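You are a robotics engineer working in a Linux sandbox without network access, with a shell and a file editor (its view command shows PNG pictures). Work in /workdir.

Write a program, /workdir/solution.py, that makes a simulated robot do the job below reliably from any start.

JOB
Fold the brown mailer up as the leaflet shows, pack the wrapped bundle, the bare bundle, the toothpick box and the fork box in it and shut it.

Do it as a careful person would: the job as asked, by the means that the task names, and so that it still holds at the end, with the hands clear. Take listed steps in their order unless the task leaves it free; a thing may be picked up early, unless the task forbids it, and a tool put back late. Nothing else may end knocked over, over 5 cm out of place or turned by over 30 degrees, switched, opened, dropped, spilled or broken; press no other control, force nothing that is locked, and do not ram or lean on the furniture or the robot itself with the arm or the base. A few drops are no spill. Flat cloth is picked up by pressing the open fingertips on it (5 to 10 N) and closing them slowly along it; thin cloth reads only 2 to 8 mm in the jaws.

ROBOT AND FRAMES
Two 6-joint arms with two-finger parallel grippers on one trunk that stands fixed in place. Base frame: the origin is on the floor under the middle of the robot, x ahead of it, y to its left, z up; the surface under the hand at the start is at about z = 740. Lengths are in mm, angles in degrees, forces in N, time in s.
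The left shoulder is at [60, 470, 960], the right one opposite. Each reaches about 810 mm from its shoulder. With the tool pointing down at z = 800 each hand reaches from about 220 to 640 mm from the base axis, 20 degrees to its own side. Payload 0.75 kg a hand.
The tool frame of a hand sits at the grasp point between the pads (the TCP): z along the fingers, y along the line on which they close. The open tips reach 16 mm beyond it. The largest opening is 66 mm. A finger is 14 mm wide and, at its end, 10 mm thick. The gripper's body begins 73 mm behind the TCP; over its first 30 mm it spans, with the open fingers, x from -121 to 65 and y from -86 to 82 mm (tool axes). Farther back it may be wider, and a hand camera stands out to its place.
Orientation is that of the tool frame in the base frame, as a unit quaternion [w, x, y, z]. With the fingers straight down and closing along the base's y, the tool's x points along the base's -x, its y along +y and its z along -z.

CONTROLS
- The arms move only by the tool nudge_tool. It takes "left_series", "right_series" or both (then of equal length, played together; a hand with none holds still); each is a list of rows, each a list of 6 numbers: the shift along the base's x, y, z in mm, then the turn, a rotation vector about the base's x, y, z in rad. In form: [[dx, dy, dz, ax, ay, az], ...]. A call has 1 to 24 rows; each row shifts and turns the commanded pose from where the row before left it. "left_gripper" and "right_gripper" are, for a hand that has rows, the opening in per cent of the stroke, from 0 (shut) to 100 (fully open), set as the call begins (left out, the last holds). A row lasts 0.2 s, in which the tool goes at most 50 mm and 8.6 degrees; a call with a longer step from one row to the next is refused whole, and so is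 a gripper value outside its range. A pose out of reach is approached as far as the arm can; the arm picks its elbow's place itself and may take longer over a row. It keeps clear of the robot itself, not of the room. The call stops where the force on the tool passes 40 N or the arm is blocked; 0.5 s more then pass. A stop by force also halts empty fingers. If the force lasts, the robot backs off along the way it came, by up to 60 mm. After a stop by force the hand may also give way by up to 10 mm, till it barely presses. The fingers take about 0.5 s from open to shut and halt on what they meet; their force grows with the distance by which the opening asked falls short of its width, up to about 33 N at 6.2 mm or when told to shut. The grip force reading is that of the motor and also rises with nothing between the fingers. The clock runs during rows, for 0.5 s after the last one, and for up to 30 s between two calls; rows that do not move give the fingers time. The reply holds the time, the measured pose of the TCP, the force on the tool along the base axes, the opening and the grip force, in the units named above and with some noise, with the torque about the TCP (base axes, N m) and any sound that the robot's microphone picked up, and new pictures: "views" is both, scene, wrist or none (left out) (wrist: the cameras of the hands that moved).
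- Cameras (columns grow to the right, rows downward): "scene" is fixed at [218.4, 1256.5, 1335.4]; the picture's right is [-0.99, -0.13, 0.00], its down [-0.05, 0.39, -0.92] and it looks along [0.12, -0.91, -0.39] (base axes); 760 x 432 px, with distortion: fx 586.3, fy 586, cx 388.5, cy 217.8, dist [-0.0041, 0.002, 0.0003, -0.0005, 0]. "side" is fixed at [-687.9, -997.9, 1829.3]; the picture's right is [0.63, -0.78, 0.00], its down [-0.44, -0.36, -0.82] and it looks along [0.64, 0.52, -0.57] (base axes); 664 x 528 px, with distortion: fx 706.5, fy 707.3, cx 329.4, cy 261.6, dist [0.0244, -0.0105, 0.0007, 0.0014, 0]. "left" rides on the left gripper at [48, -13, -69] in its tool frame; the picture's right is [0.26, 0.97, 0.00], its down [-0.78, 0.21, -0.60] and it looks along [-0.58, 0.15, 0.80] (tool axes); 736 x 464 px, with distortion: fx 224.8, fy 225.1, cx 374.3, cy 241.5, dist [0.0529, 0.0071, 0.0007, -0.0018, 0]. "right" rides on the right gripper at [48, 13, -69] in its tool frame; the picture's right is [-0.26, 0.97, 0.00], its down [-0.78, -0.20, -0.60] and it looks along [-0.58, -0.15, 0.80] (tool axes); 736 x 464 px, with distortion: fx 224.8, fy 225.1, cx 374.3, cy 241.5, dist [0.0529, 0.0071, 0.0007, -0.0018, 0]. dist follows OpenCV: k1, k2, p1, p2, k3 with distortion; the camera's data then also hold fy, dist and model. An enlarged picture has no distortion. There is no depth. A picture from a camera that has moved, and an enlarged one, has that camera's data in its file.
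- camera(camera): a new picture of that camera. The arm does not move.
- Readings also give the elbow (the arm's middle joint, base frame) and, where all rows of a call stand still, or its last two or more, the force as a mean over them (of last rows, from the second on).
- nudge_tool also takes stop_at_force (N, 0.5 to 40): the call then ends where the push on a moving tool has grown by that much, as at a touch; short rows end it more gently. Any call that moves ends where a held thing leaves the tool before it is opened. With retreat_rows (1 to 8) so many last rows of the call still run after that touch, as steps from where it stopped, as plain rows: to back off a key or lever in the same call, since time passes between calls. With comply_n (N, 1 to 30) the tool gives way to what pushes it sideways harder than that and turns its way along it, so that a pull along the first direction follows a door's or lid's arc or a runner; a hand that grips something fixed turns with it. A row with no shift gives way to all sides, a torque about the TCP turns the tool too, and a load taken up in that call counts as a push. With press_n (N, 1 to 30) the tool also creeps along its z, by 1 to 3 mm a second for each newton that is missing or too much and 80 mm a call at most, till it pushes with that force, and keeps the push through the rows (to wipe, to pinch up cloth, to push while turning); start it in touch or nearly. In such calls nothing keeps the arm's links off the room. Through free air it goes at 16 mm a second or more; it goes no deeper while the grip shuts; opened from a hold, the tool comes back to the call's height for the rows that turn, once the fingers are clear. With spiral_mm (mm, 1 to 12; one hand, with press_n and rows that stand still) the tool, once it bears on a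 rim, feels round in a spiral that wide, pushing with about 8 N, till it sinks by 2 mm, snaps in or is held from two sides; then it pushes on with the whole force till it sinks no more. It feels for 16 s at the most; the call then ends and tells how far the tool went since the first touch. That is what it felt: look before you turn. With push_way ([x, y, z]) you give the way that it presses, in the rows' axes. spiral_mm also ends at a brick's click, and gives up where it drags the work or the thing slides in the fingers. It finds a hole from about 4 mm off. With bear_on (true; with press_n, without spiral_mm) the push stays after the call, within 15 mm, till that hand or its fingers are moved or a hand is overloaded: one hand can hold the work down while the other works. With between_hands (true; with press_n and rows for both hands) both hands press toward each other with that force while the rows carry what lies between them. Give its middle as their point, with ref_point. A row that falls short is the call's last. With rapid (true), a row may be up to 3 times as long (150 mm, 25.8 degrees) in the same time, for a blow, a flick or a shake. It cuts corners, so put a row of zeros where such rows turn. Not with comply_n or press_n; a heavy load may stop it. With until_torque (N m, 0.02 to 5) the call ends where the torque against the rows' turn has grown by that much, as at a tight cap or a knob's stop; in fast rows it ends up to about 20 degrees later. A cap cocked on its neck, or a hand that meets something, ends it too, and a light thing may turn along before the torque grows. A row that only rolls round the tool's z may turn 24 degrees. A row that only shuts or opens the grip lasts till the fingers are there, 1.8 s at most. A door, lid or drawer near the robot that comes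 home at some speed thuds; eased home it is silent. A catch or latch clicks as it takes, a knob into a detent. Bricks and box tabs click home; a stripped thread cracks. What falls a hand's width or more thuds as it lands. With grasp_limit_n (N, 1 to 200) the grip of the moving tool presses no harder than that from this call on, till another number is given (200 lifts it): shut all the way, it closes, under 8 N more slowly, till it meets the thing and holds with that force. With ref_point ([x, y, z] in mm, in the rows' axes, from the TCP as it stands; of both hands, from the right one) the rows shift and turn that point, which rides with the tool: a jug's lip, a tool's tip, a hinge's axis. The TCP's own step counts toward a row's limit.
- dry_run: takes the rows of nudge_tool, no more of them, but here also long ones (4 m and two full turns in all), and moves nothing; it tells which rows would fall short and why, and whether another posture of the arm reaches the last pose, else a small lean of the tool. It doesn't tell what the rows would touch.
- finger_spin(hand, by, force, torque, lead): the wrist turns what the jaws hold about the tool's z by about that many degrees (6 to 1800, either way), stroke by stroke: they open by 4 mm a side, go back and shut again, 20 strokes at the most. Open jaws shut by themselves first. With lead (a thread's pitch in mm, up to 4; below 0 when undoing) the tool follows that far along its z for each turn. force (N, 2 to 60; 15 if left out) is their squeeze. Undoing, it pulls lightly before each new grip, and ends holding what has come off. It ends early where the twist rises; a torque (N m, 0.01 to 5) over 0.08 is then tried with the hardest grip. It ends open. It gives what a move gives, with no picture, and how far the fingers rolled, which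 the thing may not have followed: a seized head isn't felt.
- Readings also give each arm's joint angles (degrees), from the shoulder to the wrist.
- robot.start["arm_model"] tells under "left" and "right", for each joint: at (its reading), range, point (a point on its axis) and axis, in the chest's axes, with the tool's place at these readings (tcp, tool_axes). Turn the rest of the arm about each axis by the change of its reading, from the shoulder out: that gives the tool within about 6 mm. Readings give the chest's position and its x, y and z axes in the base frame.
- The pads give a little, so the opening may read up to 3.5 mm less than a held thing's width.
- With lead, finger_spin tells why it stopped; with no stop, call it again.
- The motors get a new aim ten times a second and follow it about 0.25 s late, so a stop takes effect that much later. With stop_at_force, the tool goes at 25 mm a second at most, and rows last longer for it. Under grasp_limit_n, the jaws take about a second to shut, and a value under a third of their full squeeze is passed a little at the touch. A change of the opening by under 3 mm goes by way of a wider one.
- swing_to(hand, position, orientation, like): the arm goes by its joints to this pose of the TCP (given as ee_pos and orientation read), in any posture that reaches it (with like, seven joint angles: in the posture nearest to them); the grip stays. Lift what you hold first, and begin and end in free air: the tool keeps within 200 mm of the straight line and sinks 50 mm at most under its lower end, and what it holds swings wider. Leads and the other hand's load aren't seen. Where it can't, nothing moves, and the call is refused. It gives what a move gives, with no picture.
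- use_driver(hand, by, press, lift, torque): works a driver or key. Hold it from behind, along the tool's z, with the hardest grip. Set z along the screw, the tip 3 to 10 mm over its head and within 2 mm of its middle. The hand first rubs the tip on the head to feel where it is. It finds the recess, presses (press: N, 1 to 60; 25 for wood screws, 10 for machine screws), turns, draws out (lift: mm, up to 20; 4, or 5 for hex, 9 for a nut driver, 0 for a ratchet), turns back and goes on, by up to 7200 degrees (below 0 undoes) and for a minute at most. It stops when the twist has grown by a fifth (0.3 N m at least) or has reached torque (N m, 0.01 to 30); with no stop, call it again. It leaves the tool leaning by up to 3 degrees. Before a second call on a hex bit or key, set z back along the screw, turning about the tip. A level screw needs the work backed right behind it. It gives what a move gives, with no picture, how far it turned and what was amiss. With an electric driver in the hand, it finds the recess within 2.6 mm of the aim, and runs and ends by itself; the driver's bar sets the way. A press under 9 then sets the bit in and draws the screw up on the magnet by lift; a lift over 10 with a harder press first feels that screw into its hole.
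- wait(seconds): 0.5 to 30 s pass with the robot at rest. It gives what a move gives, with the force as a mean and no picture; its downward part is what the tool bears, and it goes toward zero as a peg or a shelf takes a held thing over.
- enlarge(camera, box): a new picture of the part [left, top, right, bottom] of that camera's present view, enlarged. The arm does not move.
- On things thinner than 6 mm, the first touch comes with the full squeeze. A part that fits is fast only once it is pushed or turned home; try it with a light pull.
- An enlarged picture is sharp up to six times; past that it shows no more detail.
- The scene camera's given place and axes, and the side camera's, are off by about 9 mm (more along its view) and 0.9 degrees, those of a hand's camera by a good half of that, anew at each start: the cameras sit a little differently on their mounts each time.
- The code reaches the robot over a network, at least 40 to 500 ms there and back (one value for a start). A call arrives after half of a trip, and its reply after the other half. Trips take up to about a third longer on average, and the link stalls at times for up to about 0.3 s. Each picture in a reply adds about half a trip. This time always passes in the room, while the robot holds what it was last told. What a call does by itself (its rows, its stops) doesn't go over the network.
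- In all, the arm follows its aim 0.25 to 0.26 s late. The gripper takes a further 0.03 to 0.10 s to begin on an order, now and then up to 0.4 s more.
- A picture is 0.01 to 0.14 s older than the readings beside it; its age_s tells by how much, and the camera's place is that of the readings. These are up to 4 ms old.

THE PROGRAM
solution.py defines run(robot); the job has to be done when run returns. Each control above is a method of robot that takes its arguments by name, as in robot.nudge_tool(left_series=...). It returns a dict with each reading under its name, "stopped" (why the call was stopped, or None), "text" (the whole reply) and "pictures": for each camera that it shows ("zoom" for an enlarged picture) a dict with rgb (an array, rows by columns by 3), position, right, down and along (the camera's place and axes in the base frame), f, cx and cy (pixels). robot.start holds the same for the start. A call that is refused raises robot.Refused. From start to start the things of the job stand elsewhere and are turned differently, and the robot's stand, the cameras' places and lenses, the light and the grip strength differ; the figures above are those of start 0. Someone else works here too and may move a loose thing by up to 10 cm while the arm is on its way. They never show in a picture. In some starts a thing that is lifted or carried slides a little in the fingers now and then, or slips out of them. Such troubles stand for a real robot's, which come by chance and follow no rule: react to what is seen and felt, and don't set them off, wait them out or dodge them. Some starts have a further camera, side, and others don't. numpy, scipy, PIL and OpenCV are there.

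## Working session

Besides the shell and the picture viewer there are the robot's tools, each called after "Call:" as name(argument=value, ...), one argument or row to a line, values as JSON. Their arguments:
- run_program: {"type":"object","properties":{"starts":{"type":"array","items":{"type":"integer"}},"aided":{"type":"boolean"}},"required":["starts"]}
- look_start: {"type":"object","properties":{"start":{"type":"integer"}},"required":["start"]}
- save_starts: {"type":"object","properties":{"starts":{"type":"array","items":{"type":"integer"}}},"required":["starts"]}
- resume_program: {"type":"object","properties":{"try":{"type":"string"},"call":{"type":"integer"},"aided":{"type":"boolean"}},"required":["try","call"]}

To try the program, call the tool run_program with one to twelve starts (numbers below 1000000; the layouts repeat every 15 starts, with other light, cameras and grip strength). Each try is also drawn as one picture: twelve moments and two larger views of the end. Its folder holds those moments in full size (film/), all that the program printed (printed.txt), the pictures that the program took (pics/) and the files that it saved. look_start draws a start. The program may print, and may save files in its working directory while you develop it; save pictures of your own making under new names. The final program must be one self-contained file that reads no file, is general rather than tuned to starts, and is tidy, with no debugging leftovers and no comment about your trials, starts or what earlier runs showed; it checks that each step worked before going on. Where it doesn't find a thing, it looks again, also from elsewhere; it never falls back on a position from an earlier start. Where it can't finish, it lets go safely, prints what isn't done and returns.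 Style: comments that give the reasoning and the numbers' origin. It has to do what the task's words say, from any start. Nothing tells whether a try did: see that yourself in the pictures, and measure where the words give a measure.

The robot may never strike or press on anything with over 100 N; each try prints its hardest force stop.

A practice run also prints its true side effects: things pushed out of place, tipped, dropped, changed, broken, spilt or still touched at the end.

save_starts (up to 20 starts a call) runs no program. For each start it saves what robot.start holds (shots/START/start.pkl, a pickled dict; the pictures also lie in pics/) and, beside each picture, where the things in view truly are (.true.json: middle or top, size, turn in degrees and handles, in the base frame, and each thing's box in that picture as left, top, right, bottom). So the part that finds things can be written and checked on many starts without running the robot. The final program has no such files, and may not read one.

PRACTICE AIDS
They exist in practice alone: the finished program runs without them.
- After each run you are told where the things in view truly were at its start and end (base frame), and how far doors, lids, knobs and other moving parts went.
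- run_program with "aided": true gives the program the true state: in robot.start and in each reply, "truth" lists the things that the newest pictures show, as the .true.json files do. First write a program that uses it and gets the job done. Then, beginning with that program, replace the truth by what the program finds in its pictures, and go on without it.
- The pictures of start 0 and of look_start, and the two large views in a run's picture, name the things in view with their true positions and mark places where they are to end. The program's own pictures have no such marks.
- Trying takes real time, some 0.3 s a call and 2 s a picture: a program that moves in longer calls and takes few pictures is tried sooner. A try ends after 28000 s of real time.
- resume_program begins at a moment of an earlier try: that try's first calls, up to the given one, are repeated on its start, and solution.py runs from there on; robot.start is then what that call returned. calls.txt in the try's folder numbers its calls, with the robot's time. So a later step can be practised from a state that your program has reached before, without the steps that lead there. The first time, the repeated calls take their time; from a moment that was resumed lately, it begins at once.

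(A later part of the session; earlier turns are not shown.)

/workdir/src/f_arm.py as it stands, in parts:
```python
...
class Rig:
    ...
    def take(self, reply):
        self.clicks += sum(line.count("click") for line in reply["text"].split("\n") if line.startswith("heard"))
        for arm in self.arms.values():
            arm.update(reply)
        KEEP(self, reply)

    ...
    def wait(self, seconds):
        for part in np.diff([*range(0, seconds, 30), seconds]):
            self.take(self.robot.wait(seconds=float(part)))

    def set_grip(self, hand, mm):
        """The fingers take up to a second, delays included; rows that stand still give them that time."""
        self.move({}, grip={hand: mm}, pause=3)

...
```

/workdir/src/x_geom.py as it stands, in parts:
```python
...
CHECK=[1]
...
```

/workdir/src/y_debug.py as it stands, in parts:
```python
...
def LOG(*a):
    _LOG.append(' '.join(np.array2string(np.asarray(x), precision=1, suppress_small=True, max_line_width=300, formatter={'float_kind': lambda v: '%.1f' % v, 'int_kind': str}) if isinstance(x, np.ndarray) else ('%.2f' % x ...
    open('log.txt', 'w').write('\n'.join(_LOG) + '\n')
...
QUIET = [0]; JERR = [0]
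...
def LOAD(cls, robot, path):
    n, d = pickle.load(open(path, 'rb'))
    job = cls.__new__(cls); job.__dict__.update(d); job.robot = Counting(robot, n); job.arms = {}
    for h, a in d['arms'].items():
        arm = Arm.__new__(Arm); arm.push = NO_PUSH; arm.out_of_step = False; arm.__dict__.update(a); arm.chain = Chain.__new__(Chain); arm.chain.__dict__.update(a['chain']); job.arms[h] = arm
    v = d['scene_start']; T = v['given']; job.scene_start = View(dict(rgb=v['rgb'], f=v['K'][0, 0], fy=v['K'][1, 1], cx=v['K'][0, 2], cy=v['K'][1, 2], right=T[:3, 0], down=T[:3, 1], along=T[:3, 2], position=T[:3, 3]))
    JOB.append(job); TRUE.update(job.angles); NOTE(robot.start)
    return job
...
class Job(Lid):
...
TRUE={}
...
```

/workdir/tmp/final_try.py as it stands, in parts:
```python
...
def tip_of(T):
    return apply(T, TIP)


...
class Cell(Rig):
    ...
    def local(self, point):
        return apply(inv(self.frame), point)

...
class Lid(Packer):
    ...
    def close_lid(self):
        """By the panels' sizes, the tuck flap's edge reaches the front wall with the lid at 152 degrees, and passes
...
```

```bash
cd /workdir; cat exp/e92.py; echo ------; cat exp/e93.py; echo ------; cat src/y_debug.py; echo -----; cat build.sh; cat tmp/show.sh
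```

```text
CKS={'365':'091_start365/ck_418.pkl'}
def go(robot):
    QUIET[0]=1; CHECK[0]=0
    j=LOAD(Job,robot,'/workdir/runs/'+CKS['365'])
    lo=Job.lean_on; n=[0]
    def lean(s,paths,**k):
        lo(s,paths,**k); n[0]+=1
        if n[0] in (10,12,14,15,16,17):
            r=s.robot.camera(camera='left'); cv2.imwrite('hand_%02d.jpg'%n[0],r['pictures']['left']['rgb'][...,::-1])
            LOG('  L',s.local(tip_of(s.arms['left'].pose)),s.arms['left'].opening,np.round(s.arms['left'].force),ANG(r))
            SNAP(s,'n%d'%n[0],(-10,-98,85),190)
    Job.lean_on=lean
    j.close_lid(); j.leave_lid(); SNAP(j,'end',(0,-98,70),250)
------


class Stop(Exception): pass
def go(robot):
    QUIET[0]=1; CHECK[0]=0
    j=LOAD(Job,robot,'/workdir/runs/091_start365/ck_418.pkl')
    lo=Job.lean_on; n=[0]
    def lean(s,paths,**k):
        lo(s,paths,**k); n[0]+=1
        if n[0] in (10,11):
            for i in range(7):
                r=s.robot.camera(camera='left'); s.take(r)
                LOG('  t=%.2f'%r['time_s'],s.local(tip_of(s.arms['left'].pose)),s.arms['left'].joints,s.arms['left'].opening,r['left_gripper_force'],np.round(s.arms['left'].force),'lid %.1f tuck %.1f'%(TRUE['lid'],TRUE['tuck']))
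        if n[0]==11: raise Stop()
    Job.lean_on=lean
    try: j.close_lid()
    except Stop: pass
------


import pickle, time
_LOG = []
_T0 = time.time()
def LOG(*a):
    _LOG.append(' '.join(np.array2string(np.asarray(x), precision=1, suppress_small=True, max_line_width=300, formatter={'float_kind': lambda v: '%.1f' % v, 'int_kind': str}) if isinstance(x, np.ndarray) else ('%.2f' % x if isinstance(x, (float, np.floating)) else str(x)) for x in a))
    open('log.txt', 'w').write('\n'.join(_LOG) + '\n')
_CALLS = [0]
QUIET = [0]; JERR = [0]
DATA = []
def TRACE(rig, paths):
    if QUIET[0] and not rig.reply['stopped'] and 'out of reach' not in rig.reply['text']: return
    r = rig.reply
    o = ['  #%d t=%.1f' % (rig.robot.n, r['time_s'])]
    for h in paths:
        a = rig.arms[h]
        F = getattr(rig, 'frame', np.eye(4))
        o += [h[0].upper(), apply(inv(F), tip_of(a.pose)), 'err', (tip_of(a.pose) - tip_of(a.goal)) @ F[:3, :3], 'F', np.round(a.force).astype(int)] + (['op', '%.1f' % a.opening] if a.opening > 0.3 else [])
    if JERR[0]: o += [np.round(10 * (rig.arms[h].joints - rig.arms[h].aim)).astype(int) for h in paths]
    if r['stopped']: o += ['STOPPED', r['stopped'][:230]]
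    extra = [l for l in r['text'].split('\n') if not l.startswith(('time_s', 'left', 'right', 'chest')) and l.strip()]
    if 'truth' in r: o += [ANG(r)]
    LOG(*o, *[e[:150] for e in extra if 'picture' not in e and 'camera' not in e and not e.startswith('stop')], *[l[:200] for l in r['text'].split('\n') if 'out of reach' in l])
SEEN={}
def ANG(r):
    o=[]
    for k,v in TRUE.items():
        if abs(v-SEEN.get(k,0))>0.7: o.append('%s=%.0f'%(k.replace('left ','L').replace('right ','R').replace(' ','_'),v)); SEEN[k]=v
    m=' '.join('%d,%d,%d/%d/%d' % (*t['centre'], (t['yaw']+180)%180-90, t['tilt']) for t in r.get('truth', []) if t['name'] == 'brown mailer')
    if m!=SEEN.get('m'): o.append('| '+m); SEEN['m']=m
    return ' '.join(o)
class Counting:
    def __init__(self, robot, n=0):
        self._r, self.n, self.start, self.Refused = robot, n, robot.start, robot.Refused
        self.last = robot.start; NOTE(robot.start)
    def __getattr__(self, name):
        f = getattr(self._r, name)
        def g(**k):
            self.n += 1
            r = f(**k); NOTE(r); self.last = r
            for l in r['text'].split('\n'):
                if any(w in l for w in ('click', 'thud', 'sound', 'crack', 'heard')): LOG('  SOUND #%d' % self.n, l[:160])
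            return r
        return g
def SAVE(job, name):
    r, rep = job.robot, job.reply
    job.robot = None; job.reply = {k: v for k, v in rep.items() if k != 'pictures'}
    d = dict(job.__dict__); d['scene_start'] = d['scene_start'].__dict__ and {k: getattr(job.scene_start, k) for k in ('rgb', 'K', 'given')}; d['arms'] = {h: dict(a.__dict__, chain=a.chain.__dict__) for h, a in job.arms.items()}
    pickle.dump((r.n, d), open('ck_%03d.pkl' % r.n, 'wb'))
    job.robot, job.reply = r, rep
    LOG('CK', r.n, 'real %.0f' % (time.time() - _T0))
def LOAD(cls, robot, path):
    n, d = pickle.load(open(path, 'rb'))
    job = cls.__new__(cls); job.__dict__.update(d); job.robot = Counting(robot, n); job.arms = {}
    for h, a in d['arms'].items():
        arm = Arm.__new__(Arm); arm.push = NO_PUSH; arm.out_of_step = False; arm.__dict__.update(a); arm.chain = Chain.__new__(Chain); arm.chain.__dict__.update(a['chain']); job.arms[h] = arm
    v = d['scene_start']; T = v['given']; job.scene_start = View(dict(rgb=v['rgb'], f=v['K'][0, 0], fy=v['K'][1, 1], cx=v['K'][0, 2], cy=v['K'][1, 2], right=T[:3, 0], down=T[:3, 1], along=T[:3, 2], position=T[:3, 3]))
    JOB.append(job); TRUE.update(job.angles); NOTE(robot.start)
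    return job
_SN = [0]
def SNAP(job, tag, centre=(0, 0, 40), width=420, cam='scene'):
    c = apply(inv(job.scene), apply(job.frame, centre)); uv = c[:2] / c[2] * job.scene_start.K[0, 0] + job.scene_start.K[:2, 2]; w = width / c[2] * job.scene_start.K[0, 0]
    x0 = np.clip(uv[0] - w / 2, 0, 760 - w); y0 = np.clip(uv[1] - w * 0.284, 0, 432 - w * .568)
    r = job.robot.enlarge(camera='scene', box=[int(x0), int(y0), int(x0 + w), int(y0 + w * 0.568)])
    im = np.ascontiguousarray(r['pictures']['zoom']['rgb'][..., ::-1]).copy(); _SN[0] += 1
    cv2.putText(im, '%d %s' % (_SN[0], tag), (5, 24), 0, 0.8, (0, 0, 255), 2); cv2.imwrite('snap_%02d.jpg' % _SN[0], im)
    LOG('SNAP', _SN[0], tag, ANG(r), *[x for h,a in job.arms.items() for x in (h[0].upper(), (tip_of(a.pose)-tip_of(a.goal))@job.frame[:3,:3], 'op%.1f'%a.opening)])
    return r


def KEEP(rig, reply):
    rig.reply = reply
    for h, a in rig.arms.items(): a.force = np.array(reply[h + '_ft_force'])
class Job(Lid):
    def __init__(s, robot):
        super().__init__(robot); KEEP(s, robot.start); JOB.append(s)
    def do(s, first=0, last=None):
        for name, step in AGENDA[first:last]: step(s)
_run = run
def run(robot):
    try: go(robot)
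    except Trouble as e:
        LOG('TROUBLE',e)
        if JOB: SNAP(JOB[0],'trouble',(0,0,60),560)
JOB=[]
TRUE={}
def short(n): return n[13:].replace('wall top','top').replace(' wall','').replace('lid wing','wing').replace('tuck flap','tuck')
LAST={}
def THING_ERR(j,thing,T):
    t=LAST.get(thing.name)
    if t is None: return ''
    if T is None: return 'true %s yaw %d tilt %d'%(np.round(apply(inv(j.frame),t['centre'])).astype(int),t['yaw'],t['tilt'])
    return 'off %s %.0f t%d'%(np.round((T[:3,3]-t['centre'])@j.frame[:3,:3]).astype(int),(yaw_of(T)-t['yaw']-(90 if t['size'][1]>t['size'][0] else 0)+90)%180-90,t['tilt'])
def NOTE(r):
    for t in r.get('truth',[]):
        if t['name'] in [k.name for k in THINGS]+['brown mailer']:
            o=LAST.get(t['name']); c=np.array(t['centre']); LAST[t['name']]=t
            if o and np.linalg.norm(c-o['centre'])>12 and c[2]<752 and o['centre'][2]<752 and t['name']!='brown mailer': LOG('  MOVED',t['name'],'t=%.0f'%r.get('time_s',0),np.array(o['centre']),o['yaw'],'->',c,t['yaw'],t['tilt'],'hands',*[tip_of(a.pose) for j in JOB for a in j.arms.values()])
    for t in r.get('truth',[]):
        if 'now' in t and t['name'].startswith('brown mailer '): TRUE[short(t['name'])]=t['now']
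def true_pose(r):
    T={t['name']:t for t in r['truth']}; m=T['brown mailer']
    A=[(0,0)]; B=[m['centre'][:2]]
    for n,p in {'left outer wall':(0,137.2),'right outer wall':(0,-137.2),'front wall':(-55.5,0),'back wall':(55.5,0)}.items():
        if 'brown mailer '+n in T: A.append(p); B.append(T['brown mailer '+n]['pivot'][:2])
    A=np.array(A,float);B=np.array(B,float); a=A-A.mean(0); b=B-B.mean(0); y0=np.radians((m['yaw']+180)%180-90); w=8000
    yaw=np.arctan2((a[:,0]*b[:,1]-a[:,1]*b[:,0]).sum()+w*np.sin(y0),(a*b).sum()+w*np.cos(y0)); R=rot(EZ,np.degrees(yaw))
    return pose(R,np.append(B.mean(0)-R[:2,:2]@A.mean(0),740))
def PEEK(j,frame=True):
    r=j.robot.last; j.angles.update({k:v for k,v in TRUE.items() if k in HINGES})
    if frame:
        F=getattr(j,'bias',np.eye(4))@true_pose(r); d=inv(j.frame)@F; j.frame=F
        LOG('PEEK moved',d[:2,3],'%.1f'%yaw_of(d),ANG(r))
    else: LOG('PEEK',ANG(r))
def SHOT(j,views,states,loose):
    d=dict(states=states,loose=loose,true=dict(TRUE),truth=j.robot.last.get('truth'),bias=getattr(j,'bias',np.eye(4)),
           views=[dict(png=cv2.imencode('.png',v.rgb)[1],K=v.K,pose=v.pose,tint=v.tint) for v in views])
    pickle.dump(d,open('shot_%03d.pkl'%j.robot.n,'wb'))
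def BIAS(j):
    if 'truth' in j.robot.start: j.bias=j.frame@inv(true_pose(j.robot.start)); LOG('bias',(j.frame-true_pose(j.robot.start))[:2,3],yaw_of(j.bias))
    SAVE(j,'survey')
def brief(k): return k.replace('left ','L').replace('right ','R').replace(' ','_')
def LOOKED(j,state,misfit,expected):
    r=j.robot.last; f,a=state; o=['LOOK #%d %.3f'%(j.robot.n,misfit),f[:2,3],'%.1f'%yaw_of(f)]
    if any(t['name']=='brown mailer' for t in r.get('truth',[])) and a['rock']<4:
        e=inv(j.bias@true_pose(r))@f; o+=['err',e[:2,3],'%.1f'%yaw_of(e)]
    LOG(*o,*['%s=%.0f/%.0f'%(brief(k),v,TRUE.get(k,-99)) for k,v in a.items() if k in expected or abs(v-TRUE.get(k,v))>4],'|',ANG(r))
-----
#!/bin/sh
# usage: build.sh exp/eNN.py
cd /workdir; cat src/[a-y]_*.py "$@" > solution.py; python3 -m py_compile solution.py
#!/bin/sh
# usage: show.sh [ids] [cols]  -> log and snaps of the newest run
cd /workdir; d=$(ls -d runs/* | tail -1); echo $d; cut -c1-${W:-420} $d/log.txt | tail -${N:-60}; grep -A12 Traceback $d/printed.txt | tail -8; python3 tmp/snaps.py $(basename $d) ${1:-all} ${2:-3} 2>/dev/null
```

```bash
cd /workdir; cat src/f_arm.py
```

```text
# ---------------------------------------------------------------------------
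# Moving the arms
# ---------------------------------------------------------------------------
# A joint comes to rest behind its command. These figures, in degrees for each joint, are a least-squares fit of
# readings against commands.
SAG = np.array([0, 0.2, 0.083, 0.3, 0.18, 0])               # per N m of the arm's own weight
DRAG = np.array([0.17, 0.62, 0.0, 0.15, 0.28, 0.18])        # friction, against the way the joint last turned
LOAD_DRAG = np.array([0, 0.08, 0.15, 0, 0, 0])              # more friction per N m
GIVE = 1 / np.array([2.4, 4.6, 4.0, 0.9, 1.4, 0.3])         # per N m from outside
NO_PUSH = np.zeros(3)


class Arm:
    """Turns wanted true poses into commanded ones, and readings into true poses."""

    def __init__(self, start, hand):
        self.name = hand
        self.chain = Chain(start, hand)
        self.offset = np.zeros(6)        # the true joint angles less their readings
        view = View(start["pictures"][hand])
        self.tint = table_tint(view)
        self.given_mount = inv(read_pose(start, hand)) @ view.given
        self.mount = self.given_mount    # the camera in the tool frame
        self.trim = np.zeros(6)          # what is learnt of the lag beyond the fitted figures
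        self.out_of_step = False         # whether the robot's commanded pose may differ from `sent`
        self.update(start)
        self.rebase()

    def update(self, reply):
        self.joints = self.chain.inverse(read_pose(reply, self.name), reply[self.name + "_joint angles"][5] < 0)
        self.opening = reply[self.name + "_opening"]

    @property
    def pose(self):
        """Where the tool truly is."""
        return self.chain.forward(self.joints + self.offset)

    @property
    def goal(self):
        """Where it was last asked to be."""
        return self.chain.forward(self.aim + self.offset)

    def weight_torque(self, q):
        """N m at each joint, from rough link masses (kg) of an arm of this size."""
        T, axes, points = self.chain.frames(q)
        elbow, wrist = points[2], points[3]
        links = ((0.8, 0.69 * elbow + 0.31 * points[0], 2), (0.32, 0.65 * elbow + 0.35 * wrist, 3),
                 (0.41, 0.15 * elbow + 0.85 * wrist, 4), (0.72, apply(T, [-8, 0, -100]), 6))
        torque = np.zeros(6)
        for mass, centre, carried_by in links:
            torque[:carried_by] += (np.cross(centre - points, -0.00981 * mass * EZ) * axes).sum(1)[:carried_by]
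        return torque

    def command(self, q):
        """The commanded pose under which the arm rests at these readings with the present push."""
        load = self.weight_torque(q)
        T, axes, points = self.chain.frames(q)
        effort = (np.cross(tip_of(T) - points, self.push / 1000) * axes).sum(1)
        friction = self.heading * (DRAG + LOAD_DRAG * np.abs(load - effort))
        return self.chain.forward(q - SAG * load + GIVE * effort + friction + self.trim)

    def rebase(self, pushing=False):
        """At the start and after a stop the robot is told to stay just where it is. A call that ends on a row
        out of reach leaves it pushing, with a command that can only be found again in free air."""
        self.aim = self.joints.copy()    # the readings that the last row asked for
        if pushing:
            self.out_of_step = True
        else:
            self.heading = np.zeros(6)   # -1..1: which way each joint last turned
            self.push = NO_PUSH          # the force that the fingertips are to put on what they touch
        self.sent = self.command(self.aim)

    def learn(self):
        """In free air, what the arm misses its aim by is lag. Only a part is taken over, since friction varies."""
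        if self.out_of_step:
            self.sent, self.out_of_step = self.command(self.joints), False
        else:
            self.trim += 0.6 * np.clip(self.aim - self.joints, -0.6, 0.6)

    def row(self, joints, push):
        """The row that brings the arm to these true joint angles, pushing there with that force."""
        q = joints - self.offset
        self.heading = np.clip(self.heading + (q - self.aim) / 0.15, -1, 1)
        self.aim, self.push = q, push
        before, self.sent = self.sent, self.command(q)
        return [*(self.sent[:3, 3] - before[:3, 3]), *logm(self.sent[:3, :3] @ before[:3, :3].T)]


class Rig:
    """Both arms, moved together along paths of true poses."""

    def __init__(self, robot):
        self.robot = robot
        self.arms = {hand: Arm(robot.start, hand) for hand in HANDS}
        self.clicks = 0                  # how many the microphone has picked up

    def take(self, reply):
        self.clicks += sum(line.count("click") for line in reply["text"].split("\n") if line.startswith("heard"))
        for arm in self.arms.values():
            arm.update(reply)
        KEEP(self, reply)

    def plan(self, paths, speed):
        """For each hand the (joints, push) of every row. A row lasts 0.2 s and changes a push by 3 N at most."""
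        plan = {hand: [(arm.aim + arm.offset, arm.push)] for hand, arm in self.arms.items()}
        for k in range(max(map(len, paths.values()), default=1)):
            legs, rows = {}, 1
            for hand, arm in self.arms.items():
                a, pushed = b, push = plan[hand][-1]
                if k < len(paths.get(hand, ())):
                    T, push = paths[hand][k] if isinstance(paths[hand][k], tuple) else (paths[hand][k], NO_PUSH)
                    if arm.chain.margin(T) < 0:
                        raise Trouble(f"the {hand} arm does not reach far enough")
                    b = arm.chain.inverse(T)
                legs[hand] = a, b, pushed, push
                rows = max(rows, arm.chain.length(a, b) / (0.2 * speed), np.linalg.norm(push - pushed) / 3)
            for hand, (a, b, pushed, push) in legs.items():
                plan[hand] += [(self.arms[hand].chain.between(a, b, s), pushed + s * (push - pushed))
                               for s in steps(0, 1, 1 / (rows - 0.05))]
        return {hand: rows[1:] for hand, rows in plan.items()}

    def move(self, paths, speed=120.0, grip=None, free=(), pause=0):
        """Runs each hand to a pose, or a (pose, push), or through a list of them; the k-th ones are reached together.

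        `grip` holds openings in mm, `free` names hands that end in free air, and `pause` adds rows that stand still.
        """
        plan = self.plan({hand: path if isinstance(path, list) else [path] for hand, path in paths.items()}, speed)
        PLAN(self, plan, speed, grip)
        aims, rows = list(zip(*(plan[hand] for hand in HANDS))), []
        for both in aims + aims[-1:] * pause:
            row = np.array([self.arms[hand].row(*aim) for hand, aim in zip(HANDS, both)])
            # Where joints turn back, the allowance for friction can carry a row past its limits (50 mm, 0.15 rad).
            parts = int((np.linalg.norm(row.reshape(2, 2, 3), axis=2) / (49, 0.147)).max()) + 1
            rows += [row / parts] * parts
        grips = {hand + "_gripper": float(np.clip(100 * mm / OPEN, 0, 100)) for hand, mm in (grip or {}).items()}
        for first in range(0, len(rows), 24):
            series = {hand + "_series": np.array(rows[first:first + 24])[:, k].tolist() for k, hand in enumerate(HANDS)}
            reply = self.robot.nudge_tool(**series, **(grips if first == 0 else {}))
            self.take(reply)
            TRACE(self, HANDS)
            if reply["stopped"] or "hand out of reach" in reply["text"]:
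                for arm in self.arms.values():
                    arm.rebase(pushing=not reply["stopped"])
                raise Halt(reply["stopped"] or "an arm fell short")
        for hand in free:
            self.arms[hand].learn()

    def lean_on(self, paths, **options):
        """A move under a push, taken up again after a stop: the joints' friction can lift the reading to the robot's
        40 N, and card that slides along a finger can pass for a held thing leaving it. Pictures check the result."""
        for _ in range(3):
            try:
                return self.move(paths, **options)
            except Halt:
                continue

    def wait(self, seconds):
        for part in np.diff([*range(0, seconds, 30), seconds]):
            self.take(self.robot.wait(seconds=float(part)))

    def set_grip(self, hand, mm):
        """The fingers take up to a second, delays included; rows that stand still give them that time."""
        self.move({}, grip={hand: mm}, pause=3)

    def back_off(self, hand, mm):
        """The pose that far back along the fingers."""
        return self.arms[hand].goal @ pose(p=(0, 0, -mm))
```

```bash
cd /workdir; cut -c1-220 runs/092_*/log.txt | head -80; ls runs/092_*; cat src/h_job.py
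```

```text
 miss [0.6 0.8 4.0] strain [0.4 2.8] Rback_ear=90 Rinner=89 Router=90 Rtop=90 Rwing=90 Rfront_ear=89 back=91 lid=36 Lwing=88 front=84 tuck=63 Lfront_ear=89 Lback_ear=90 Louter=90 Ltop=76 Linner=97 | 362,34,741/4/0
 miss [-0.4 1.3 -2.3] strain [0.2 1.1] lid=37
 miss [0.1 1.4 -3.3] strain [0.2 -1.2] lid=40 tuck=69 | 363,34,741/4/0
 miss [-0.1 1.6 -2.3] strain [0.2 -2.8] lid=42 tuck=77
 miss [2.7 1.4 0.8] strain [2.1 -2.2] lid=46 tuck=82
 miss [0.1 1.6 -1.5] strain [2.2 -3.3] tuck=92 | 363,34,742/4/0
 miss [-1.5 1.5 -2.7] strain [1.1 -5.2] lid=47 tuck=102
 miss [-2.9 1.7 -1.0] strain [-0.9 -5.9] lid=49 tuck=114 | 363,34,741/4/0
LOOK #429 0.005 [364.2 33.0] 4.2 err [1.9 1.0] -0.3 lid=51/49 tuck=111/115 Rtop=83/90 Rinner=95/89 | tuck=115 | 363,34,742/5/0
 miss [0.9 2.7 0.6] strain [-0.3 -5.4] lid=51 tuck=117
  L [-17.8 -101.7 96.5] 42.60 [-3.0 -5.0 7.0] lid=50 tuck=133 | 362,35,742/5/0
SNAP 1 n10 lid=48 tuck=126 | 362,35,741/4/0 L [0.8 -3.7 3.7] op42.6 R [1.2 -0.4 -3.3] op0.3
 miss [-0.5 3.7 1.8] strain [-0.6 -4.2] | 363,34,741/5/0
 miss [-9.2 -1.0 -0.8] strain [-7.1 -4.7] lid=47 tuck=131 | 361,37,741/5/0
  L [-14.0 -96.7 92.0] 39.50 [10.0 -17.0 2.0] lid=49 tuck=134 | 359,38,741/4/0
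SNAP 2 n12 lid=48 tuck=127 | 359,38,741/5/0 L [15.0 1.3 7.3] op39.5 R [1.0 -0.5 -3.2] op0.3
 miss [-7.9 -1.4 -2.5] strain [-12.6 -6.5] | 359,38,741/4/0
 miss [-3.6 -1.1 -3.0] strain [-15.1 -8.6] lid=52 tuck=135 | 356,38,741/4/0
  L [-22.7 -96.8 85.4] 39.80 [10.0 -18.0 7.0] lid=55 | 353,38,741/4/0
SNAP 3 n14 | 352,37,741/4/0 L [17.2 1.2 12.8] op39.8 R [1.0 -0.5 -3.2] op0.3
 miss [-2.0 -1.2 -4.2] strain [-16.6 -11.5] | 353,38,741/4/0
  L [-26.4 -98.1 79.4] 45.00 [6.0 -13.0 3.0] lid=58 tuck=129 | 351,37,741/4/0
SNAP 4 n15 tuck=134 | 350,36,741/4/0 L [16.0 -0.1 14.0] op45.0 R [1.0 -0.5 -3.2] op0.3
 miss [0.5 0.1 -2.5] strain [-16.2 -13.2] | 351,37,741/4/0
  L [-28.0 -99.6 76.9] 39.60 [2.0 -6.0 8.0] lid=61 tuck=139 | 349,35,741/4/0
SNAP 5 n16 tuck=136 L [15.0 -1.6 17.5] op39.6 R [1.0 -0.5 -3.2] op0.3
 miss [1.2 1.6 -4.2] strain [-15.3 -16.2] 
crossed
  L [-14.1 -96.8 91.1] 42.60 [-12.0 20.0 3.0] lid=39 tuck=141 | 346,35,741/5/0
SNAP 6 n17  L [14.9 1.2 7.4] op42.6 R [0.9 -0.5 -3.2] op0.3
 miss [0.4 -1.2 8.8] strain [-15.0 -10.0] 
 miss [0.3 -2.6 6.6] strain [-14.8 -5.4] | 345,37,741/4/0
 miss [-0.6 -2.7 1.7] strain [-15.2 -4.2] | 344,37,741/4/0
 miss [-0.2 -2.8 0.3] strain [-15.4 -4.0] lid=41
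 miss [-0.1 -2.7 -1.2] strain [-15.4 -4.9] lid=44 tuck=140
 miss [0.1 -2.5 -2.5] strain [-15.3 -6.6] lid=48
 miss [0.5 -1.7 -3.9] strain [-14.9 -9.4] lid=51 | 344,36,741/4/0
 miss [0.2 -0.2 -3.2] strain [-14.8 -11.6] lid=56 tuck=142 | 344,36,741/5/0
crossed
 miss [-5.2 -0.4 -3.6] strain [-18.0 -14.2] tuck=140 | 342,36,741/4/0
 miss [-8.4 -0.5 -7.7] strain [-18.0 -18.0] lid=53 tuck=139 | 341,35,741/4/0
 miss [-8.3 1.4 -12.1] strain [-18.0 -18.0] lid=49 | 336,33,741/4/0
 miss [-9.5 3.2 -17.4] strain [-18.0 -18.0] lid=45 tuck=138 | 331,31,741/4/0
err [-0.4 -7.0 14.4] lid=71 tuck=110 | 344,25,742/7/1
SNAP 7 end lid=43 tuck=84 | 348,27,741/7/0 L [2.5 -1.2 8.1] op59.9 R [0.7 -0.7 -3.3] op0.3
calls.txt
film
film.png
hand_10.jpg
hand_12.jpg
hand_14.jpg
hand_15.jpg
hand_16.jpg
hand_17.jpg
log.txt
pics
printed.txt
shot_429.pkl
snap_01.jpg
snap_02.jpg
snap_03.jpg
snap_04.jpg
snap_05.jpg
snap_06.jpg
snap_07.jpg
solution.py


# ---------------------------------------------------------------------------
# Watching the mailer and moving it as a whole. From here on a hand's pose is written for the left hand in the mailer's
# frame, as the fingertips' place, the way they point and the side that the camera is on. Where a hand leans, that
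# keeps its body, which spans 170 mm, clear of the card and of the other arm.
# ---------------------------------------------------------------------------
PARK = (-50, 255, 115)      # beside the mailer, and 95 mm over the things that lie there
# From these poses a hand sees its half of the mailer past its open fingers.
LOOKOUTS = (((-70, 150, 170), (0.4, -0.4, -1), (-1, 0.7, 0)), ((-20, 260, 200), (0, -0.5, -1), (-0.3, 1, 0)))
# These show the flat blank with the wrist turned in many ways, so that the joints' offsets can be told apart.
STATIONS = (((-30, 170, 190), (0, 0, -1), (-1, 0.6, 0)), ((-70, 140, 120), (0.35, -0.2, -1), (-1, 0.1, 0)),
            ((10, 200, 120), (0, -0.5, -1), (-0.2, 1, 0)), ((-70, 200, 90), (0.1, -0.4, -1), (-0.8, 0.8, 0)),
            ((-40, 130, 110), (-0.1, 0, -1), (-1, -0.3, 0)), LOOKOUTS[0])


class Cell(Rig):
    """The arms together with what is known of the cameras and the mailer."""

    def __init__(self, robot):
        super().__init__(robot)
        self.frame = None                        # the mailer's pose on the table
        self.angles = dict.fromkeys(HINGES + ["rock"], 0.0)
        self.scene_start = View(robot.start["pictures"]["scene"])
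        self.scene = self.scene_start.given      # the scene camera's true pose, once it is calibrated

    def at(self, hand, place, along=(0, 0, -1), across=(-1, 0, 0), point=TIP):
        """A hand's pose, given in the mailer's frame as for the left hand and mirrored for the right one."""
        mirror = np.array([1, SIDE[hand], 1])
        return self.frame @ hand_pose(mirror * place, mirror * along, mirror * across, mirror * point)

    def on(self, hand, panel, angles, place, along, across, frame=None):
        """The same in the flat coordinates of a panel, with the creases at these angles."""
        mirror = np.array([1, SIDE[hand], 1])
        poses = panel_poses(self.frame if frame is None else frame, {**self.angles, **angles})
        return poses[panel] @ hand_pose(mirror * place, mirror * along, mirror * across)

    def shifted(self, T, *shift):
        """A pose shifted along the mailer's axes."""
        return pose(p=self.frame[:3, :3] @ shift) @ T

    def local(self, point):
        return apply(inv(self.frame), point)

    def parked(self, hand, like=None):
        """Upright beside the mailer, where the hand has room to roll; rolled as it is for the pose `like`."""
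        arm = self.arms[hand]
        T = self.at(hand, PARK)
        # Wherever the mailer lies, the hand stays clear of the robot's stand and well within its reach.
        T[:2, 3] = np.clip(T[:2, 3] * (1, SIDE[hand]), (290, 200), (400, 400)) * (1, SIDE[hand])
        q, w = arm.chain.inverse(T), arm.chain.inverse(arm.goal if like is None else like)
        q[5] = np.clip(w[5] + w[3] * np.cos(np.radians(w[4])), -170, 170)
        return arm.chain.forward(q)

    def park(self, *hands):
        self.move({hand: self.parked(hand) for hand in hands}, speed=170, free=hands)

    def travel(self, goals, opening=0.0):
        """Takes hands to new poses by way of their parking places, and does the rolling there."""
        self.move({hand: [self.parked(hand), self.parked(hand, T), T] for hand, T in goals.items()}, speed=170,
                  grip=dict.fromkeys(goals, opening), free=goals)

    def withdraw(self):
        """Lets go and takes both hands out of the work: back along the fingers, up, outward and then to the side.
        The lower hand goes last, as it may be holding the mailer down against a sprung flap."""
        for hand in sorted(HANDS, key=lambda hand: -tip_of(self.arms[hand].pose)[2]):
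            arm = self.arms[hand]
            for _ in range(3):
                try:
                    grip = {hand: min(arm.opening + 10, OPEN)} if arm.opening > 1 else None
                    self.move({hand: arm.goal}, grip=grip, pause=3)
                    ways = (self.back_off(hand, 45), raised(arm.goal, 30))
                    back = next((T for T in ways if arm.chain.margin(T) >= 0), arm.goal)
                    _, y, z = self.local(tip_of(back))
                    up = raised(back, max(0, 100 - z))
                    out = self.shifted(up, 0, SIDE[hand] * max(0, 230 - SIDE[hand] * y), 0)
                    self.move({hand: [T for T in (back, up, out) if arm.chain.margin(T) >= 0]}, speed=70)
                    self.park(hand)
                    break
                except Trouble:
                    continue

    def hand_view(self, hand):
        view = View(self.robot.camera(camera=hand)["pictures"][hand])
        view.pose, view.tint = self.arms[hand].pose @ self.arms[hand].mount, self.arms[hand].tint
        return view

    def scene_view(self):
        """The mailer's part of the scene camera's picture, enlarged: 640 mm take in the flat blank however it lies."""
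        whole = self.scene_start
        middle, depth = whole.project(apply(self.frame, (50, 0, 50)), self.scene)
        half = whole.size / whole.size[0] * 320 / depth * whole.K[0, 0]
        middle = np.clip(middle, half, whole.size - half)
        box = [int(edge) for edge in (*(middle - half), *(middle + half))]
        view = View(self.robot.enlarge(camera="scene", box=box)["pictures"]["zoom"])
        view.pose, view.tint = self.scene @ inv(whole.given) @ view.given, table_tint(whole)
        return view

    def look(self, hands, expected=None, mishaps=(), tolerance=0.09):
        """Measures the mailer from where these hands are and with the scene camera, and tells whether it was made out.
        `expected` holds the angles that the last step should have left, `mishaps` those that it may have left.
        A true shape misfits by up to 0.06; a look from close by, with the hands in the way, needs more tolerance."""
        views = [self.hand_view(hand) for hand in hands] + [self.scene_view()]
        likely = [expected, {}, *mishaps] if expected else [{}]
        states = [(self.frame, {**self.angles, **angles}) for angles in likely]
        loose = [name for name in expected or () if name != "rock"]
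        SHOT(self, views, states, loose)
        state, misfit = find_mailer(views, states, loose)
        LOOKED(self, state, misfit, expected or {})
        if misfit < tolerance:
            self.frame, self.angles = state
        return misfit < tolerance

    def shows(self, hand, angles):
        """Whether the pictures fit these angles better than those last measured."""
        shape = Silhouette([self.hand_view(hand), self.scene_view()], self.frame)
        LOG("shows", shape.score((self.frame, {**self.angles, **angles})) - shape.score((self.frame, self.angles)), ANG(self.robot.last))
        return shape.score((self.frame, {**self.angles, **angles})) > shape.score((self.frame, self.angles))

    def inspect(self, expected=None, mishaps=()):
        for lookout in LOOKOUTS:
            self.travel({hand: self.at(hand, *lookout) for hand in HANDS}, OPEN)
            if self.look(HANDS, expected, mishaps):
                return
        raise Trouble("the mailer is not as expected, and its shape cannot be made out")

    def attempt(self, action):
        """Does a step. If that breaks off, the hands are taken out so that the mailer can be looked at."""
        try:
            action()
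        except Trouble as trouble:
            print("A step broke off:", trouble)
            LOG("HALT", trouble)
            self.withdraw()

    def until(self, done, action, expected=None, mishaps=(), tries=3):
        """Repeats a step, with a look after each try, till it has worked."""
        for _ in range(tries):
            if done():
                return
            LOG("STEP", getattr(action, "func", action).__name__, "t=%.0f" % self.reply["time_s"])
            self.attempt(action)
            self.inspect(expected, mishaps)
            SAVE(self, "")
        if not done():
            raise Trouble(f"a step has not worked in {tries} tries")

    def slide(self, target):
        """Clamps the mailer between the hands with 5 N and slides it. The flat blank is taken by its back ears' edges,
        with the fingers bearing on the table so that they cannot ride over them; the box by its side walls."""
        flat = self.angles["back"] < 45
        x, y, z, lean, down = (78, 184.5, -1, -0.1, 3) if flat else (0, 141, 24, 0.7, 0)
        edge, level = TIP - PAD_Y * EY, dict.fromkeys(HANDS, z)

        def clamp(gap, up=0.0, squeeze=0.0):
            return {hand: (self.at(hand, (x, y + gap, level[hand] + up), (0, -lean, -1), -EX, edge),
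                           -SIDE[hand] * squeeze * self.frame[:3, 1] - down * (up == 0) * EZ) for hand in HANDS}

        def through(stages, speed):
            self.move({hand: [stage[hand] for stage in stages] for hand in HANDS}, speed=speed)
        self.travel({hand: T for hand, (T, _) in clamp(14, 25).items()})
        # A push of over 7 N gets past the joints' friction, so the readings then tell where the table is.
        self.move({hand: (T, 2.5 * push) for hand, (T, push) in clamp(12).items()}, speed=25)
        if flat:
            for hand, arm in self.arms.items():
                level[hand] = np.clip(apply(arm.pose, TIP - SIDE[hand] * PAD_Y * EY)[2] - TABLE, -6, 3)
        through([clamp(12), clamp(0, 0, 5)], 20)
        LOG("clamp", level["left"], level["right"], *[(tip_of(a.pose) - tip_of(a.goal)) @ self.frame[:3, :3] for a in self.arms.values()])
        start, stages = self.frame, []
        for s in steps(0, 1, 0.2):
            self.frame = blend(start, target, s)
            stages.append(clamp(0, 0, 5))
        through(stages, 30)
        through([clamp(0), clamp(10, 2), clamp(14, 25)], 50)

    def lies_at(self, target, mm, degrees):
        off = inv(target) @ self.frame
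        return np.linalg.norm(off[:2, 3]) < mm and abs(yaw_of(off)) < degrees

    def line_up(self, target):
        self.until(partial(self.lies_at, target, 8, 2.5), partial(self.slide, target))

    def survey(self):
        """Calibrates both arms and the scene camera on the blank. Tells whether all pictures agree."""
        sightings, views = [], {hand: [] for hand in HANDS}
        for station in STATIONS:
            self.move({hand: self.at(hand, *station) for hand in HANDS}, free=HANDS, pause=1)
            for hand in HANDS:
                views[hand].append(self.hand_view(hand))
                seen = sight_blank(views[hand][-1])
                if seen:
                    sightings.append((hand, self.arms[hand].joints, *seen))
        mounts = {hand: fit_mount(views[hand], self.arms[hand].given_mount) for hand in HANDS}
        if not all(mounts[hand] and sum(sighting[0] == hand for sighting in sightings) >= 3 for hand in HANDS):
            return False
        self.frame, misses = calibrate(self.arms, sightings, mounts, self.frame)
        LOG("survey", len(sightings), misses, self.frame[:2, 3], yaw_of(self.frame), *[self.arms[h].offset for h in HANDS])
        for _ in range(2):
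            view = self.scene_view()
            seen = sight_blank(view)
            if seen:
                self.scene = self.frame @ seen[0] @ inv(view.given) @ self.scene_start.given
                return np.median(misses) < 5
            self.park(*HANDS)
        return False

    def find(self):
        """Finds the flat blank, by either hand's camera or the scene camera, and surveys it."""
        views = [View(self.robot.start["pictures"][camera]) for camera in (*HANDS, "scene")]
        for height in (240, 200, 280):
            frame, agreement = max(map(find_blank, views), key=lambda found: found[1] > 0.5)
            LOG("find", agreement)
            if agreement > 0.3:
                self.frame = frame
                if self.survey():
                    BIAS(self)
                    return
            self.move({hand: hand_pose((330, SIDE[hand] * 150, TABLE + height), -EZ, -EX) for hand in HANDS},
                      free=HANDS)
            views = [self.hand_view(hand) for hand in HANDS[::-1]]
        raise Trouble("the flat mailer cannot be made out")
```

```bash
cd /workdir; python3 - <<'E'
import cv2,numpy as np,glob
d=glob.glob('runs/092_*')[0]
ims=[cv2.imread(f'{d}/snap_{i:02d}.jpg') for i in (1,2,4)]+[cv2.imread(f'{d}/hand_{i}.jpg') for i in (10,12,15)]
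ims=[cv2.resize(i,(600,360)) for i in ims]
cv2.imwrite('tmp/v.png',np.vstack([np.hstack(ims[:3]),np.hstack(ims[3:])]))
E
cat src/c_mailer.py
```

```text
# ---------------------------------------------------------------------------
# The mailer. Its frame has the origin under the middle of the floor panel, X toward the lid, Y to the left and Z up.
# A crease's angle is 0 when flat and 90 when shut. All sizes are measured on rectified pictures of the flat blank.
# ---------------------------------------------------------------------------
CARD = 3.0                                              # its thickness
HALF_DEPTH, HALF_LENGTH, WALL = 55.5, 137.2, 56.8       # the floor and a wall's height, between the creases
# Where the other creases and edges lie on the flat blank. A side flap is an outer wall, a top and an inner wall.
FRONT_END, LID_X, TUCK_X, TUCK_END = -112.0, 112.3, 220.4, 272.0
EAR_Y, WING_Y, WING_END = 133.8, 126.2, 174.0
TOP_Y, INNER_Y, INNER_END = 194.4, 201.0, 255.0
TAB = 3.0                                               # how far the two tabs stand out from an inner wall's edge


def both_halves(points):
    return points + [(x, -y) for x, y in points[::-1]]


def die_cut():
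    """For each panel: its parent, a point on its crease, the way from the crease into it, and its outline."""
    ear = [(58.0, EAR_Y), (58.0, 180.5), (61.5, 184.5), (94.0, 184.5), (109.0, 160.0), (110.5, EAR_Y)]
    wing = [(113.5, WING_Y), (115.5, 134.0), (121.5, 144.0), (131.0, 154.0), (144.5, 164.0), (161.0, WING_END),
            (197.0, WING_END), (213.0, WING_Y)]
    panels = {
        "floor": (None, None, None, both_halves([(-HALF_DEPTH, HALF_LENGTH), (HALF_DEPTH, HALF_LENGTH)])),
        "front": ("floor", (-HALF_DEPTH, 0), (-1, 0), both_halves(
            [(-101.0, 0.1), (-104.0, 8.0), (FRONT_END, 11.0), (FRONT_END, EAR_Y), (-HALF_DEPTH, EAR_Y)])),
        "back": ("floor", (HALF_DEPTH, 0), (1, 0), both_halves([(HALF_DEPTH, EAR_Y), (LID_X, EAR_Y)])),
        "lid": ("back", (LID_X, 0), (1, 0), both_halves([(LID_X, WING_Y), (TUCK_X, WING_Y)])),
        "tuck": ("lid", (TUCK_X, 0), (1, 0), both_halves(
            [(TUCK_X, 122.5), (251.0, 122.0), (261.5, 119.0), (269.0, 111.5), (TUCK_END, 101.0)])),
    }

    def strip(half, first, last):
        return [(-half, first), (-half, last), (half, last), (half, first)]
    for hand, s in SIDE.items():
        for name, parent, y, outline in (
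                ("front ear", "front", EAR_Y, [(-x, y) for x, y in ear]),
                ("back ear", "back", EAR_Y, ear),
                ("wing", "lid", WING_Y, wing),
                ("outer", "floor", HALF_LENGTH, strip(56.3, HALF_LENGTH, TOP_Y)),
                ("top", hand + " outer", TOP_Y, strip(52.5, TOP_Y, INNER_Y)),
                ("inner", hand + " top", INNER_Y,
                 [(-52.5, INNER_Y), (-50.8, INNER_END), (50.8, INNER_END), (52.5, INNER_Y)])):
            panels[f"{hand} {name}"] = (parent, (0, s * y), (0, s), [(a, s * b) for a, b in outline])
    return panels


PANELS = die_cut()
NAMES = list(PANELS)
HINGES = NAMES[1:]
MAP_ORIGIN, MAP_SCALE = np.array([-130.0, -280.0]), 2


def panel_map():
    """The flat blank as a raster of panel numbers (-1: no card)."""
    raster = np.full((560 * MAP_SCALE, 420 * MAP_SCALE), -1, np.int16)
    for k, name in enumerate(NAMES):
        corners = (np.array(PANELS[name][3]) - MAP_ORIGIN) * MAP_SCALE
        cv2.fillPoly(raster, [np.round(corners).astype(np.int32)], k)
    return raster


PANEL_MAP = panel_map()


def panel_at(flat):
    cell = np.round(np.clip((flat[..., :2] - MAP_ORIGIN) * MAP_SCALE, 0, np.array(PANEL_MAP.shape[::-1]) - 1))
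    cell = cell.astype(int)
    return PANEL_MAP[cell[..., 1], cell[..., 0]]


def panel_poses(frame, angles):
    """For each panel the pose that takes its flat coordinates (z = 0 in mid-card) to the base frame."""
    poses = {"floor": frame @ pose(p=(0, 0, CARD / 2))}
    for name in HINGES:
        parent, point, way, _ = PANELS[name]
        poses[name] = poses[parent] @ turn_about(np.append(point, 0.0), np.cross(np.append(way, 0), EZ),
                                                 angles.get(name, 0.0))
    return poses


def tilted(frame, degrees):
    """The floor's frame when it is raised about the back crease."""
    return frame @ turn_about(np.array([HALF_DEPTH, 0, CARD / 2]), EY, degrees)


def edge_samples(spacing=7.0):
    """Points along every panel's rim, as rows of panel number, flat place and outward normal."""
    rows = []
    for k, name in enumerate(NAMES):
        corners = np.array(PANELS[name][3], float)
        for a, b in zip(corners, np.roll(corners, -1, 0)):
            length = np.linalg.norm(b - a)
            if length < 6:
                continue
            normal = np.array([b[1] - a[1], a[0] - b[0]]) / length
            if panel_at((a + b) / 2 + 1.5 * normal) == k:
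                normal = -normal
            count = max(1, int(length / spacing))
            rows += [[k, *(a + s * (b - a)), *normal] for s in (np.arange(count) + 0.5) / count]
    return np.array(rows)


RIM = edge_samples()
```

View /workdir/tmp/v.png

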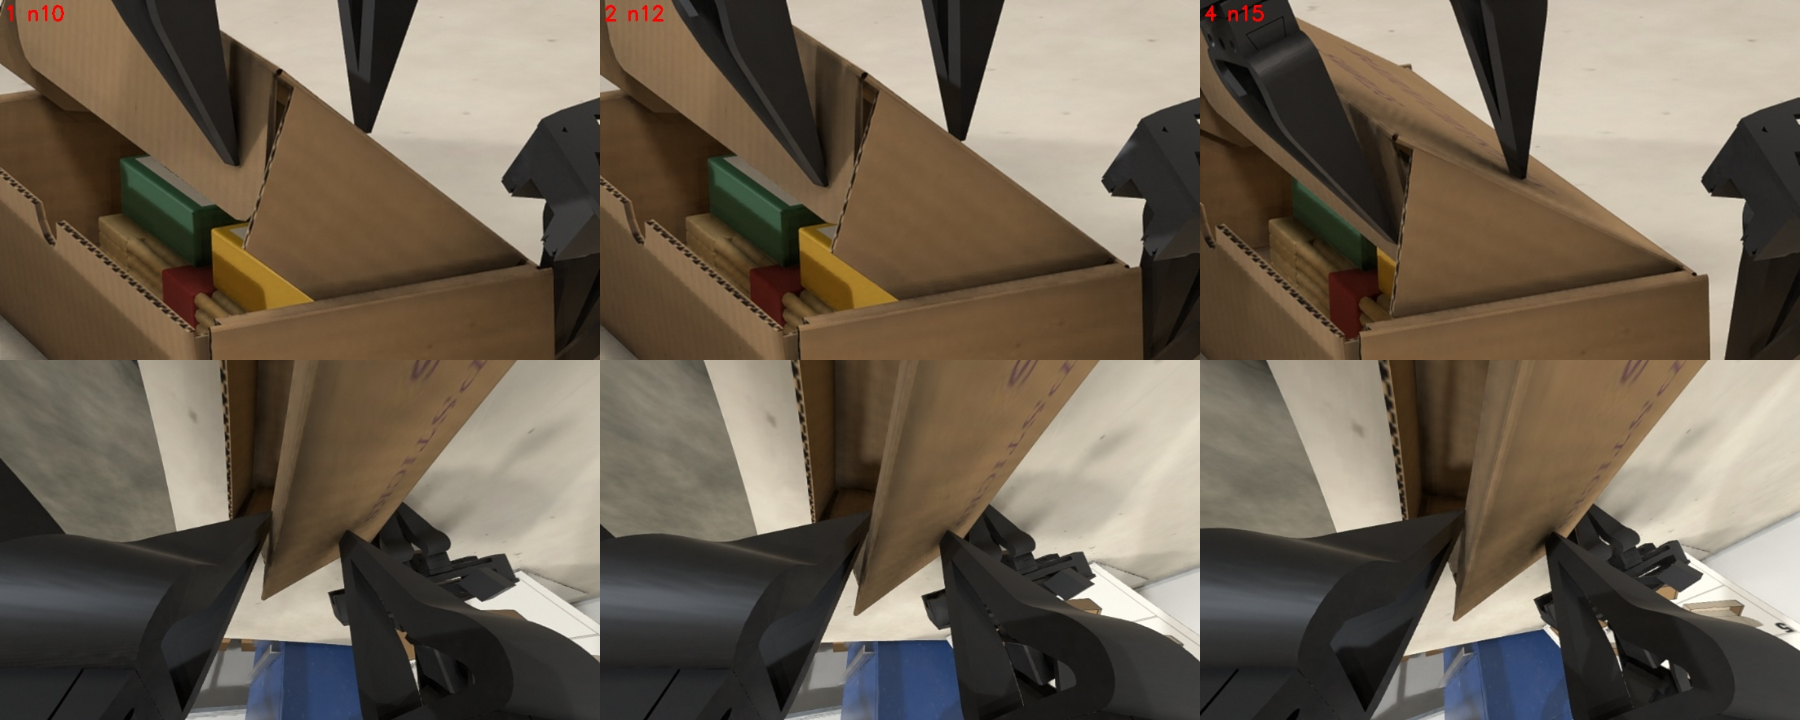

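```bash
cd /workdir; cat > exp/e93.py <<'E'


class Stop(Exception): pass
def go(robot):
    QUIET[0]=1; CHECK[0]=0
    j=LOAD(Job,robot,'/workdir/runs/091_start365/ck_418.pkl')
    lo=Job.lean_on; n=[0]
    def probe(s,k):
        for i in range(k):
            r=s.robot.wait(seconds=0.5); s.take(r)
            LOG('  t=%.2f'%r['time_s'],s.local(tip_of(s.arms['left'].pose)),s.arms['left'].joints,s.arms['left'].opening,r['left_gripper_force'],np.round(s.arms['left'].force),'lid %.1f tuck %.1f'%(TRUE['lid'],TRUE['tuck']))
    def lean(s,paths,**k):
        lo(s,paths,**k); n[0]+=1
        if n[0] in (8,9,10,11): probe(s,4 if n[0]<10 else 7)
        if n[0]==11:
            LOG('open 50'); s.set_grip('left',48); probe(s,6)
            raise Stop()
    Job.lean_on=lean
    try: j.close_lid()
    except Stop: pass
E
./build.sh exp/e93.py
```

```text
(no output)
```

Call:
resume_program(
  try="091_start365",
  call=418,
  aided=true,
)

```text
start 365: the program ran to its end; ended at 1327 s after 43 calls; force stops 0; side effects: sample box lid is still touched; sample box flap is still touched; picture: runs/094_start365/film.png
truly, at the start (base frame, mm): brown mailer middle [380.0, 41.0, 741.0], turned -90.0 degrees; wrapped bundle middle [555.0, 271.0, 750.0], turned -117.0 degrees; brown mailer inside top [384.0, 41.0, 743.0], turned -90.0 degrees; bare bundle middle [467.0, -269.0, 750.0], turned -78.0 degrees; toothpick box middle [413.0, 426.0, 750.0], turned 31.0 degrees; fork box middle [370.0, -360.0, 750.0], turned -12.0 degrees; brown mailer left outer wall middle [379.0, 207.0, 741.0], turned to 0.0 degrees (shut 90.0, open 0.0); brown mailer left wall top middle [379.0, 239.0, 741.0], turned to 0.0 degrees (shut 90.0, open 0.0); brown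 mailer left inner wall middle [378.0, 270.0, 741.0], turned to 0.0 degrees (shut 90.0, open 0.0); brown mailer left front ear middle [296.0, 198.0, 741.0], turned to -0.0 degrees (shut 90.0, open 0.0); brown mailer left back ear middle [462.0, 200.0, 741.0], turned to 0.0 degrees (shut 90.0, open 0.0); brown mailer right inner wall middle [382.0, -188.0, 741.0], turned to 0.0 degrees (shut 90.0, open 0.0); brown mailer right wall top middle [382.0, -157.0, 741.0], turned to 0.0 degrees (shut 90.0, open 0.0); brown mailer right outer wall middle [382.0, -125.0, 741.0], turned to 0.0 degrees (shut 90.0, open 0.0); brown mailer right front ear middle [299.0, -118.0, 741.0], turned to -0.0 degrees (shut 90.0, open 0.0); brown mailer right back ear middle [464.0, -117.0, 741.0], turned to 0.0 degrees (shut 90.0, open 0.0)
truly, at the end (base frame, mm): brown mailer middle [356.0, 38.0, 741.0], turned -85.0 degrees; wrapped bundle middle [392.0, 45.0, 753.0], turned -173.0 degrees; brown mailer inside top [360.0, 39.0, 743.0], turned -85.0 degrees; bare bundle middle [358.0, 35.0, 753.0], turned 5.0 degrees; toothpick box middle [369.0, 101.0, 773.0], turned -84.0 degrees; fork box middle [379.0, -3.0, 773.0], turned 97.0 degrees; brown mailer right lid wing middle [372.0, -87.0, 828.0], turned to 89.7 degrees (shut 90.0, open 0.0); brown mailer right wall top middle [369.0, -96.0, 799.0], turned to 89.9 degrees (shut 90.0, open 0.0); brown mailer right inner wall middle [368.0, -92.0, 771.0], turned to 89.4 degrees (shut 90.0, open 0.0); brown mailer right outer wall middle [369.0, -99.0, 770.0], turned to 89.5 degrees (shut 90.0, open 0.0); brown mailer right front ear middle [335.0, -99.0, 771.0], turned to 89.4 degrees (shut 90.0, open 0.0); brown mailer tuck flap middle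 [339.0, 37.0, 857.0], turned to 131.8 degrees (shut 90.0, open 0.0); brown mailer lid middle [377.0, 40.0, 841.0], turned to 37.5 degrees (shut 90.0, open 0.0); brown mailer back wall middle [411.0, 43.0, 770.0], turned to 91.3 degrees (shut 90.0, open 0.0); brown mailer front wall middle [298.0, 33.0, 770.0], turned to 84.1 degrees (shut 90.0, open 0.0); brown mailer left lid wing middle [348.0, 165.0, 828.0], turned to 87.6 degrees (shut 90.0, open 0.0)
truly, parts that move: brown mailer left outer wall turns from 90 (shut) to 0 (open) degrees: 0 at the start, 0 to 0 on the way, 0 at the end; brown mailer left wall top turns from 90 (shut) to 0 (open) degrees: 0 at the start, 0 to 89.2 on the way, 89.2 at the end; brown mailer left inner wall turns from 90 (shut) to 0 (open) degrees: 0 at the start, 0 to 90.1 on the way, 90.1 at the end; brown mailer left front ear turns from 90 (shut) to 0 (open) degrees: -0 at the start, -0 to -0 on the way, -0 at the end; brown mailer left back ear turns from 90 (shut) to 0 (open) degrees: 0 at the start, 0 to 0 on the way, 0 at the end; brown mailer right inner wall turns from 90 (shut) to 0 (open) degrees: 0 at the start, 0 to 89.4 on the way, 89.4 at the end; brown mailer right wall top turns from 90 (shut) to 0 (open) degrees: 0 at the start, 0 to 90 on the way, 89.9 at the end; brown mailer right outer wall turns from 90 (shut) to 0 (open) degrees: 0 at the start, 0 to 89.5 on the way, 89.5 at the end
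```

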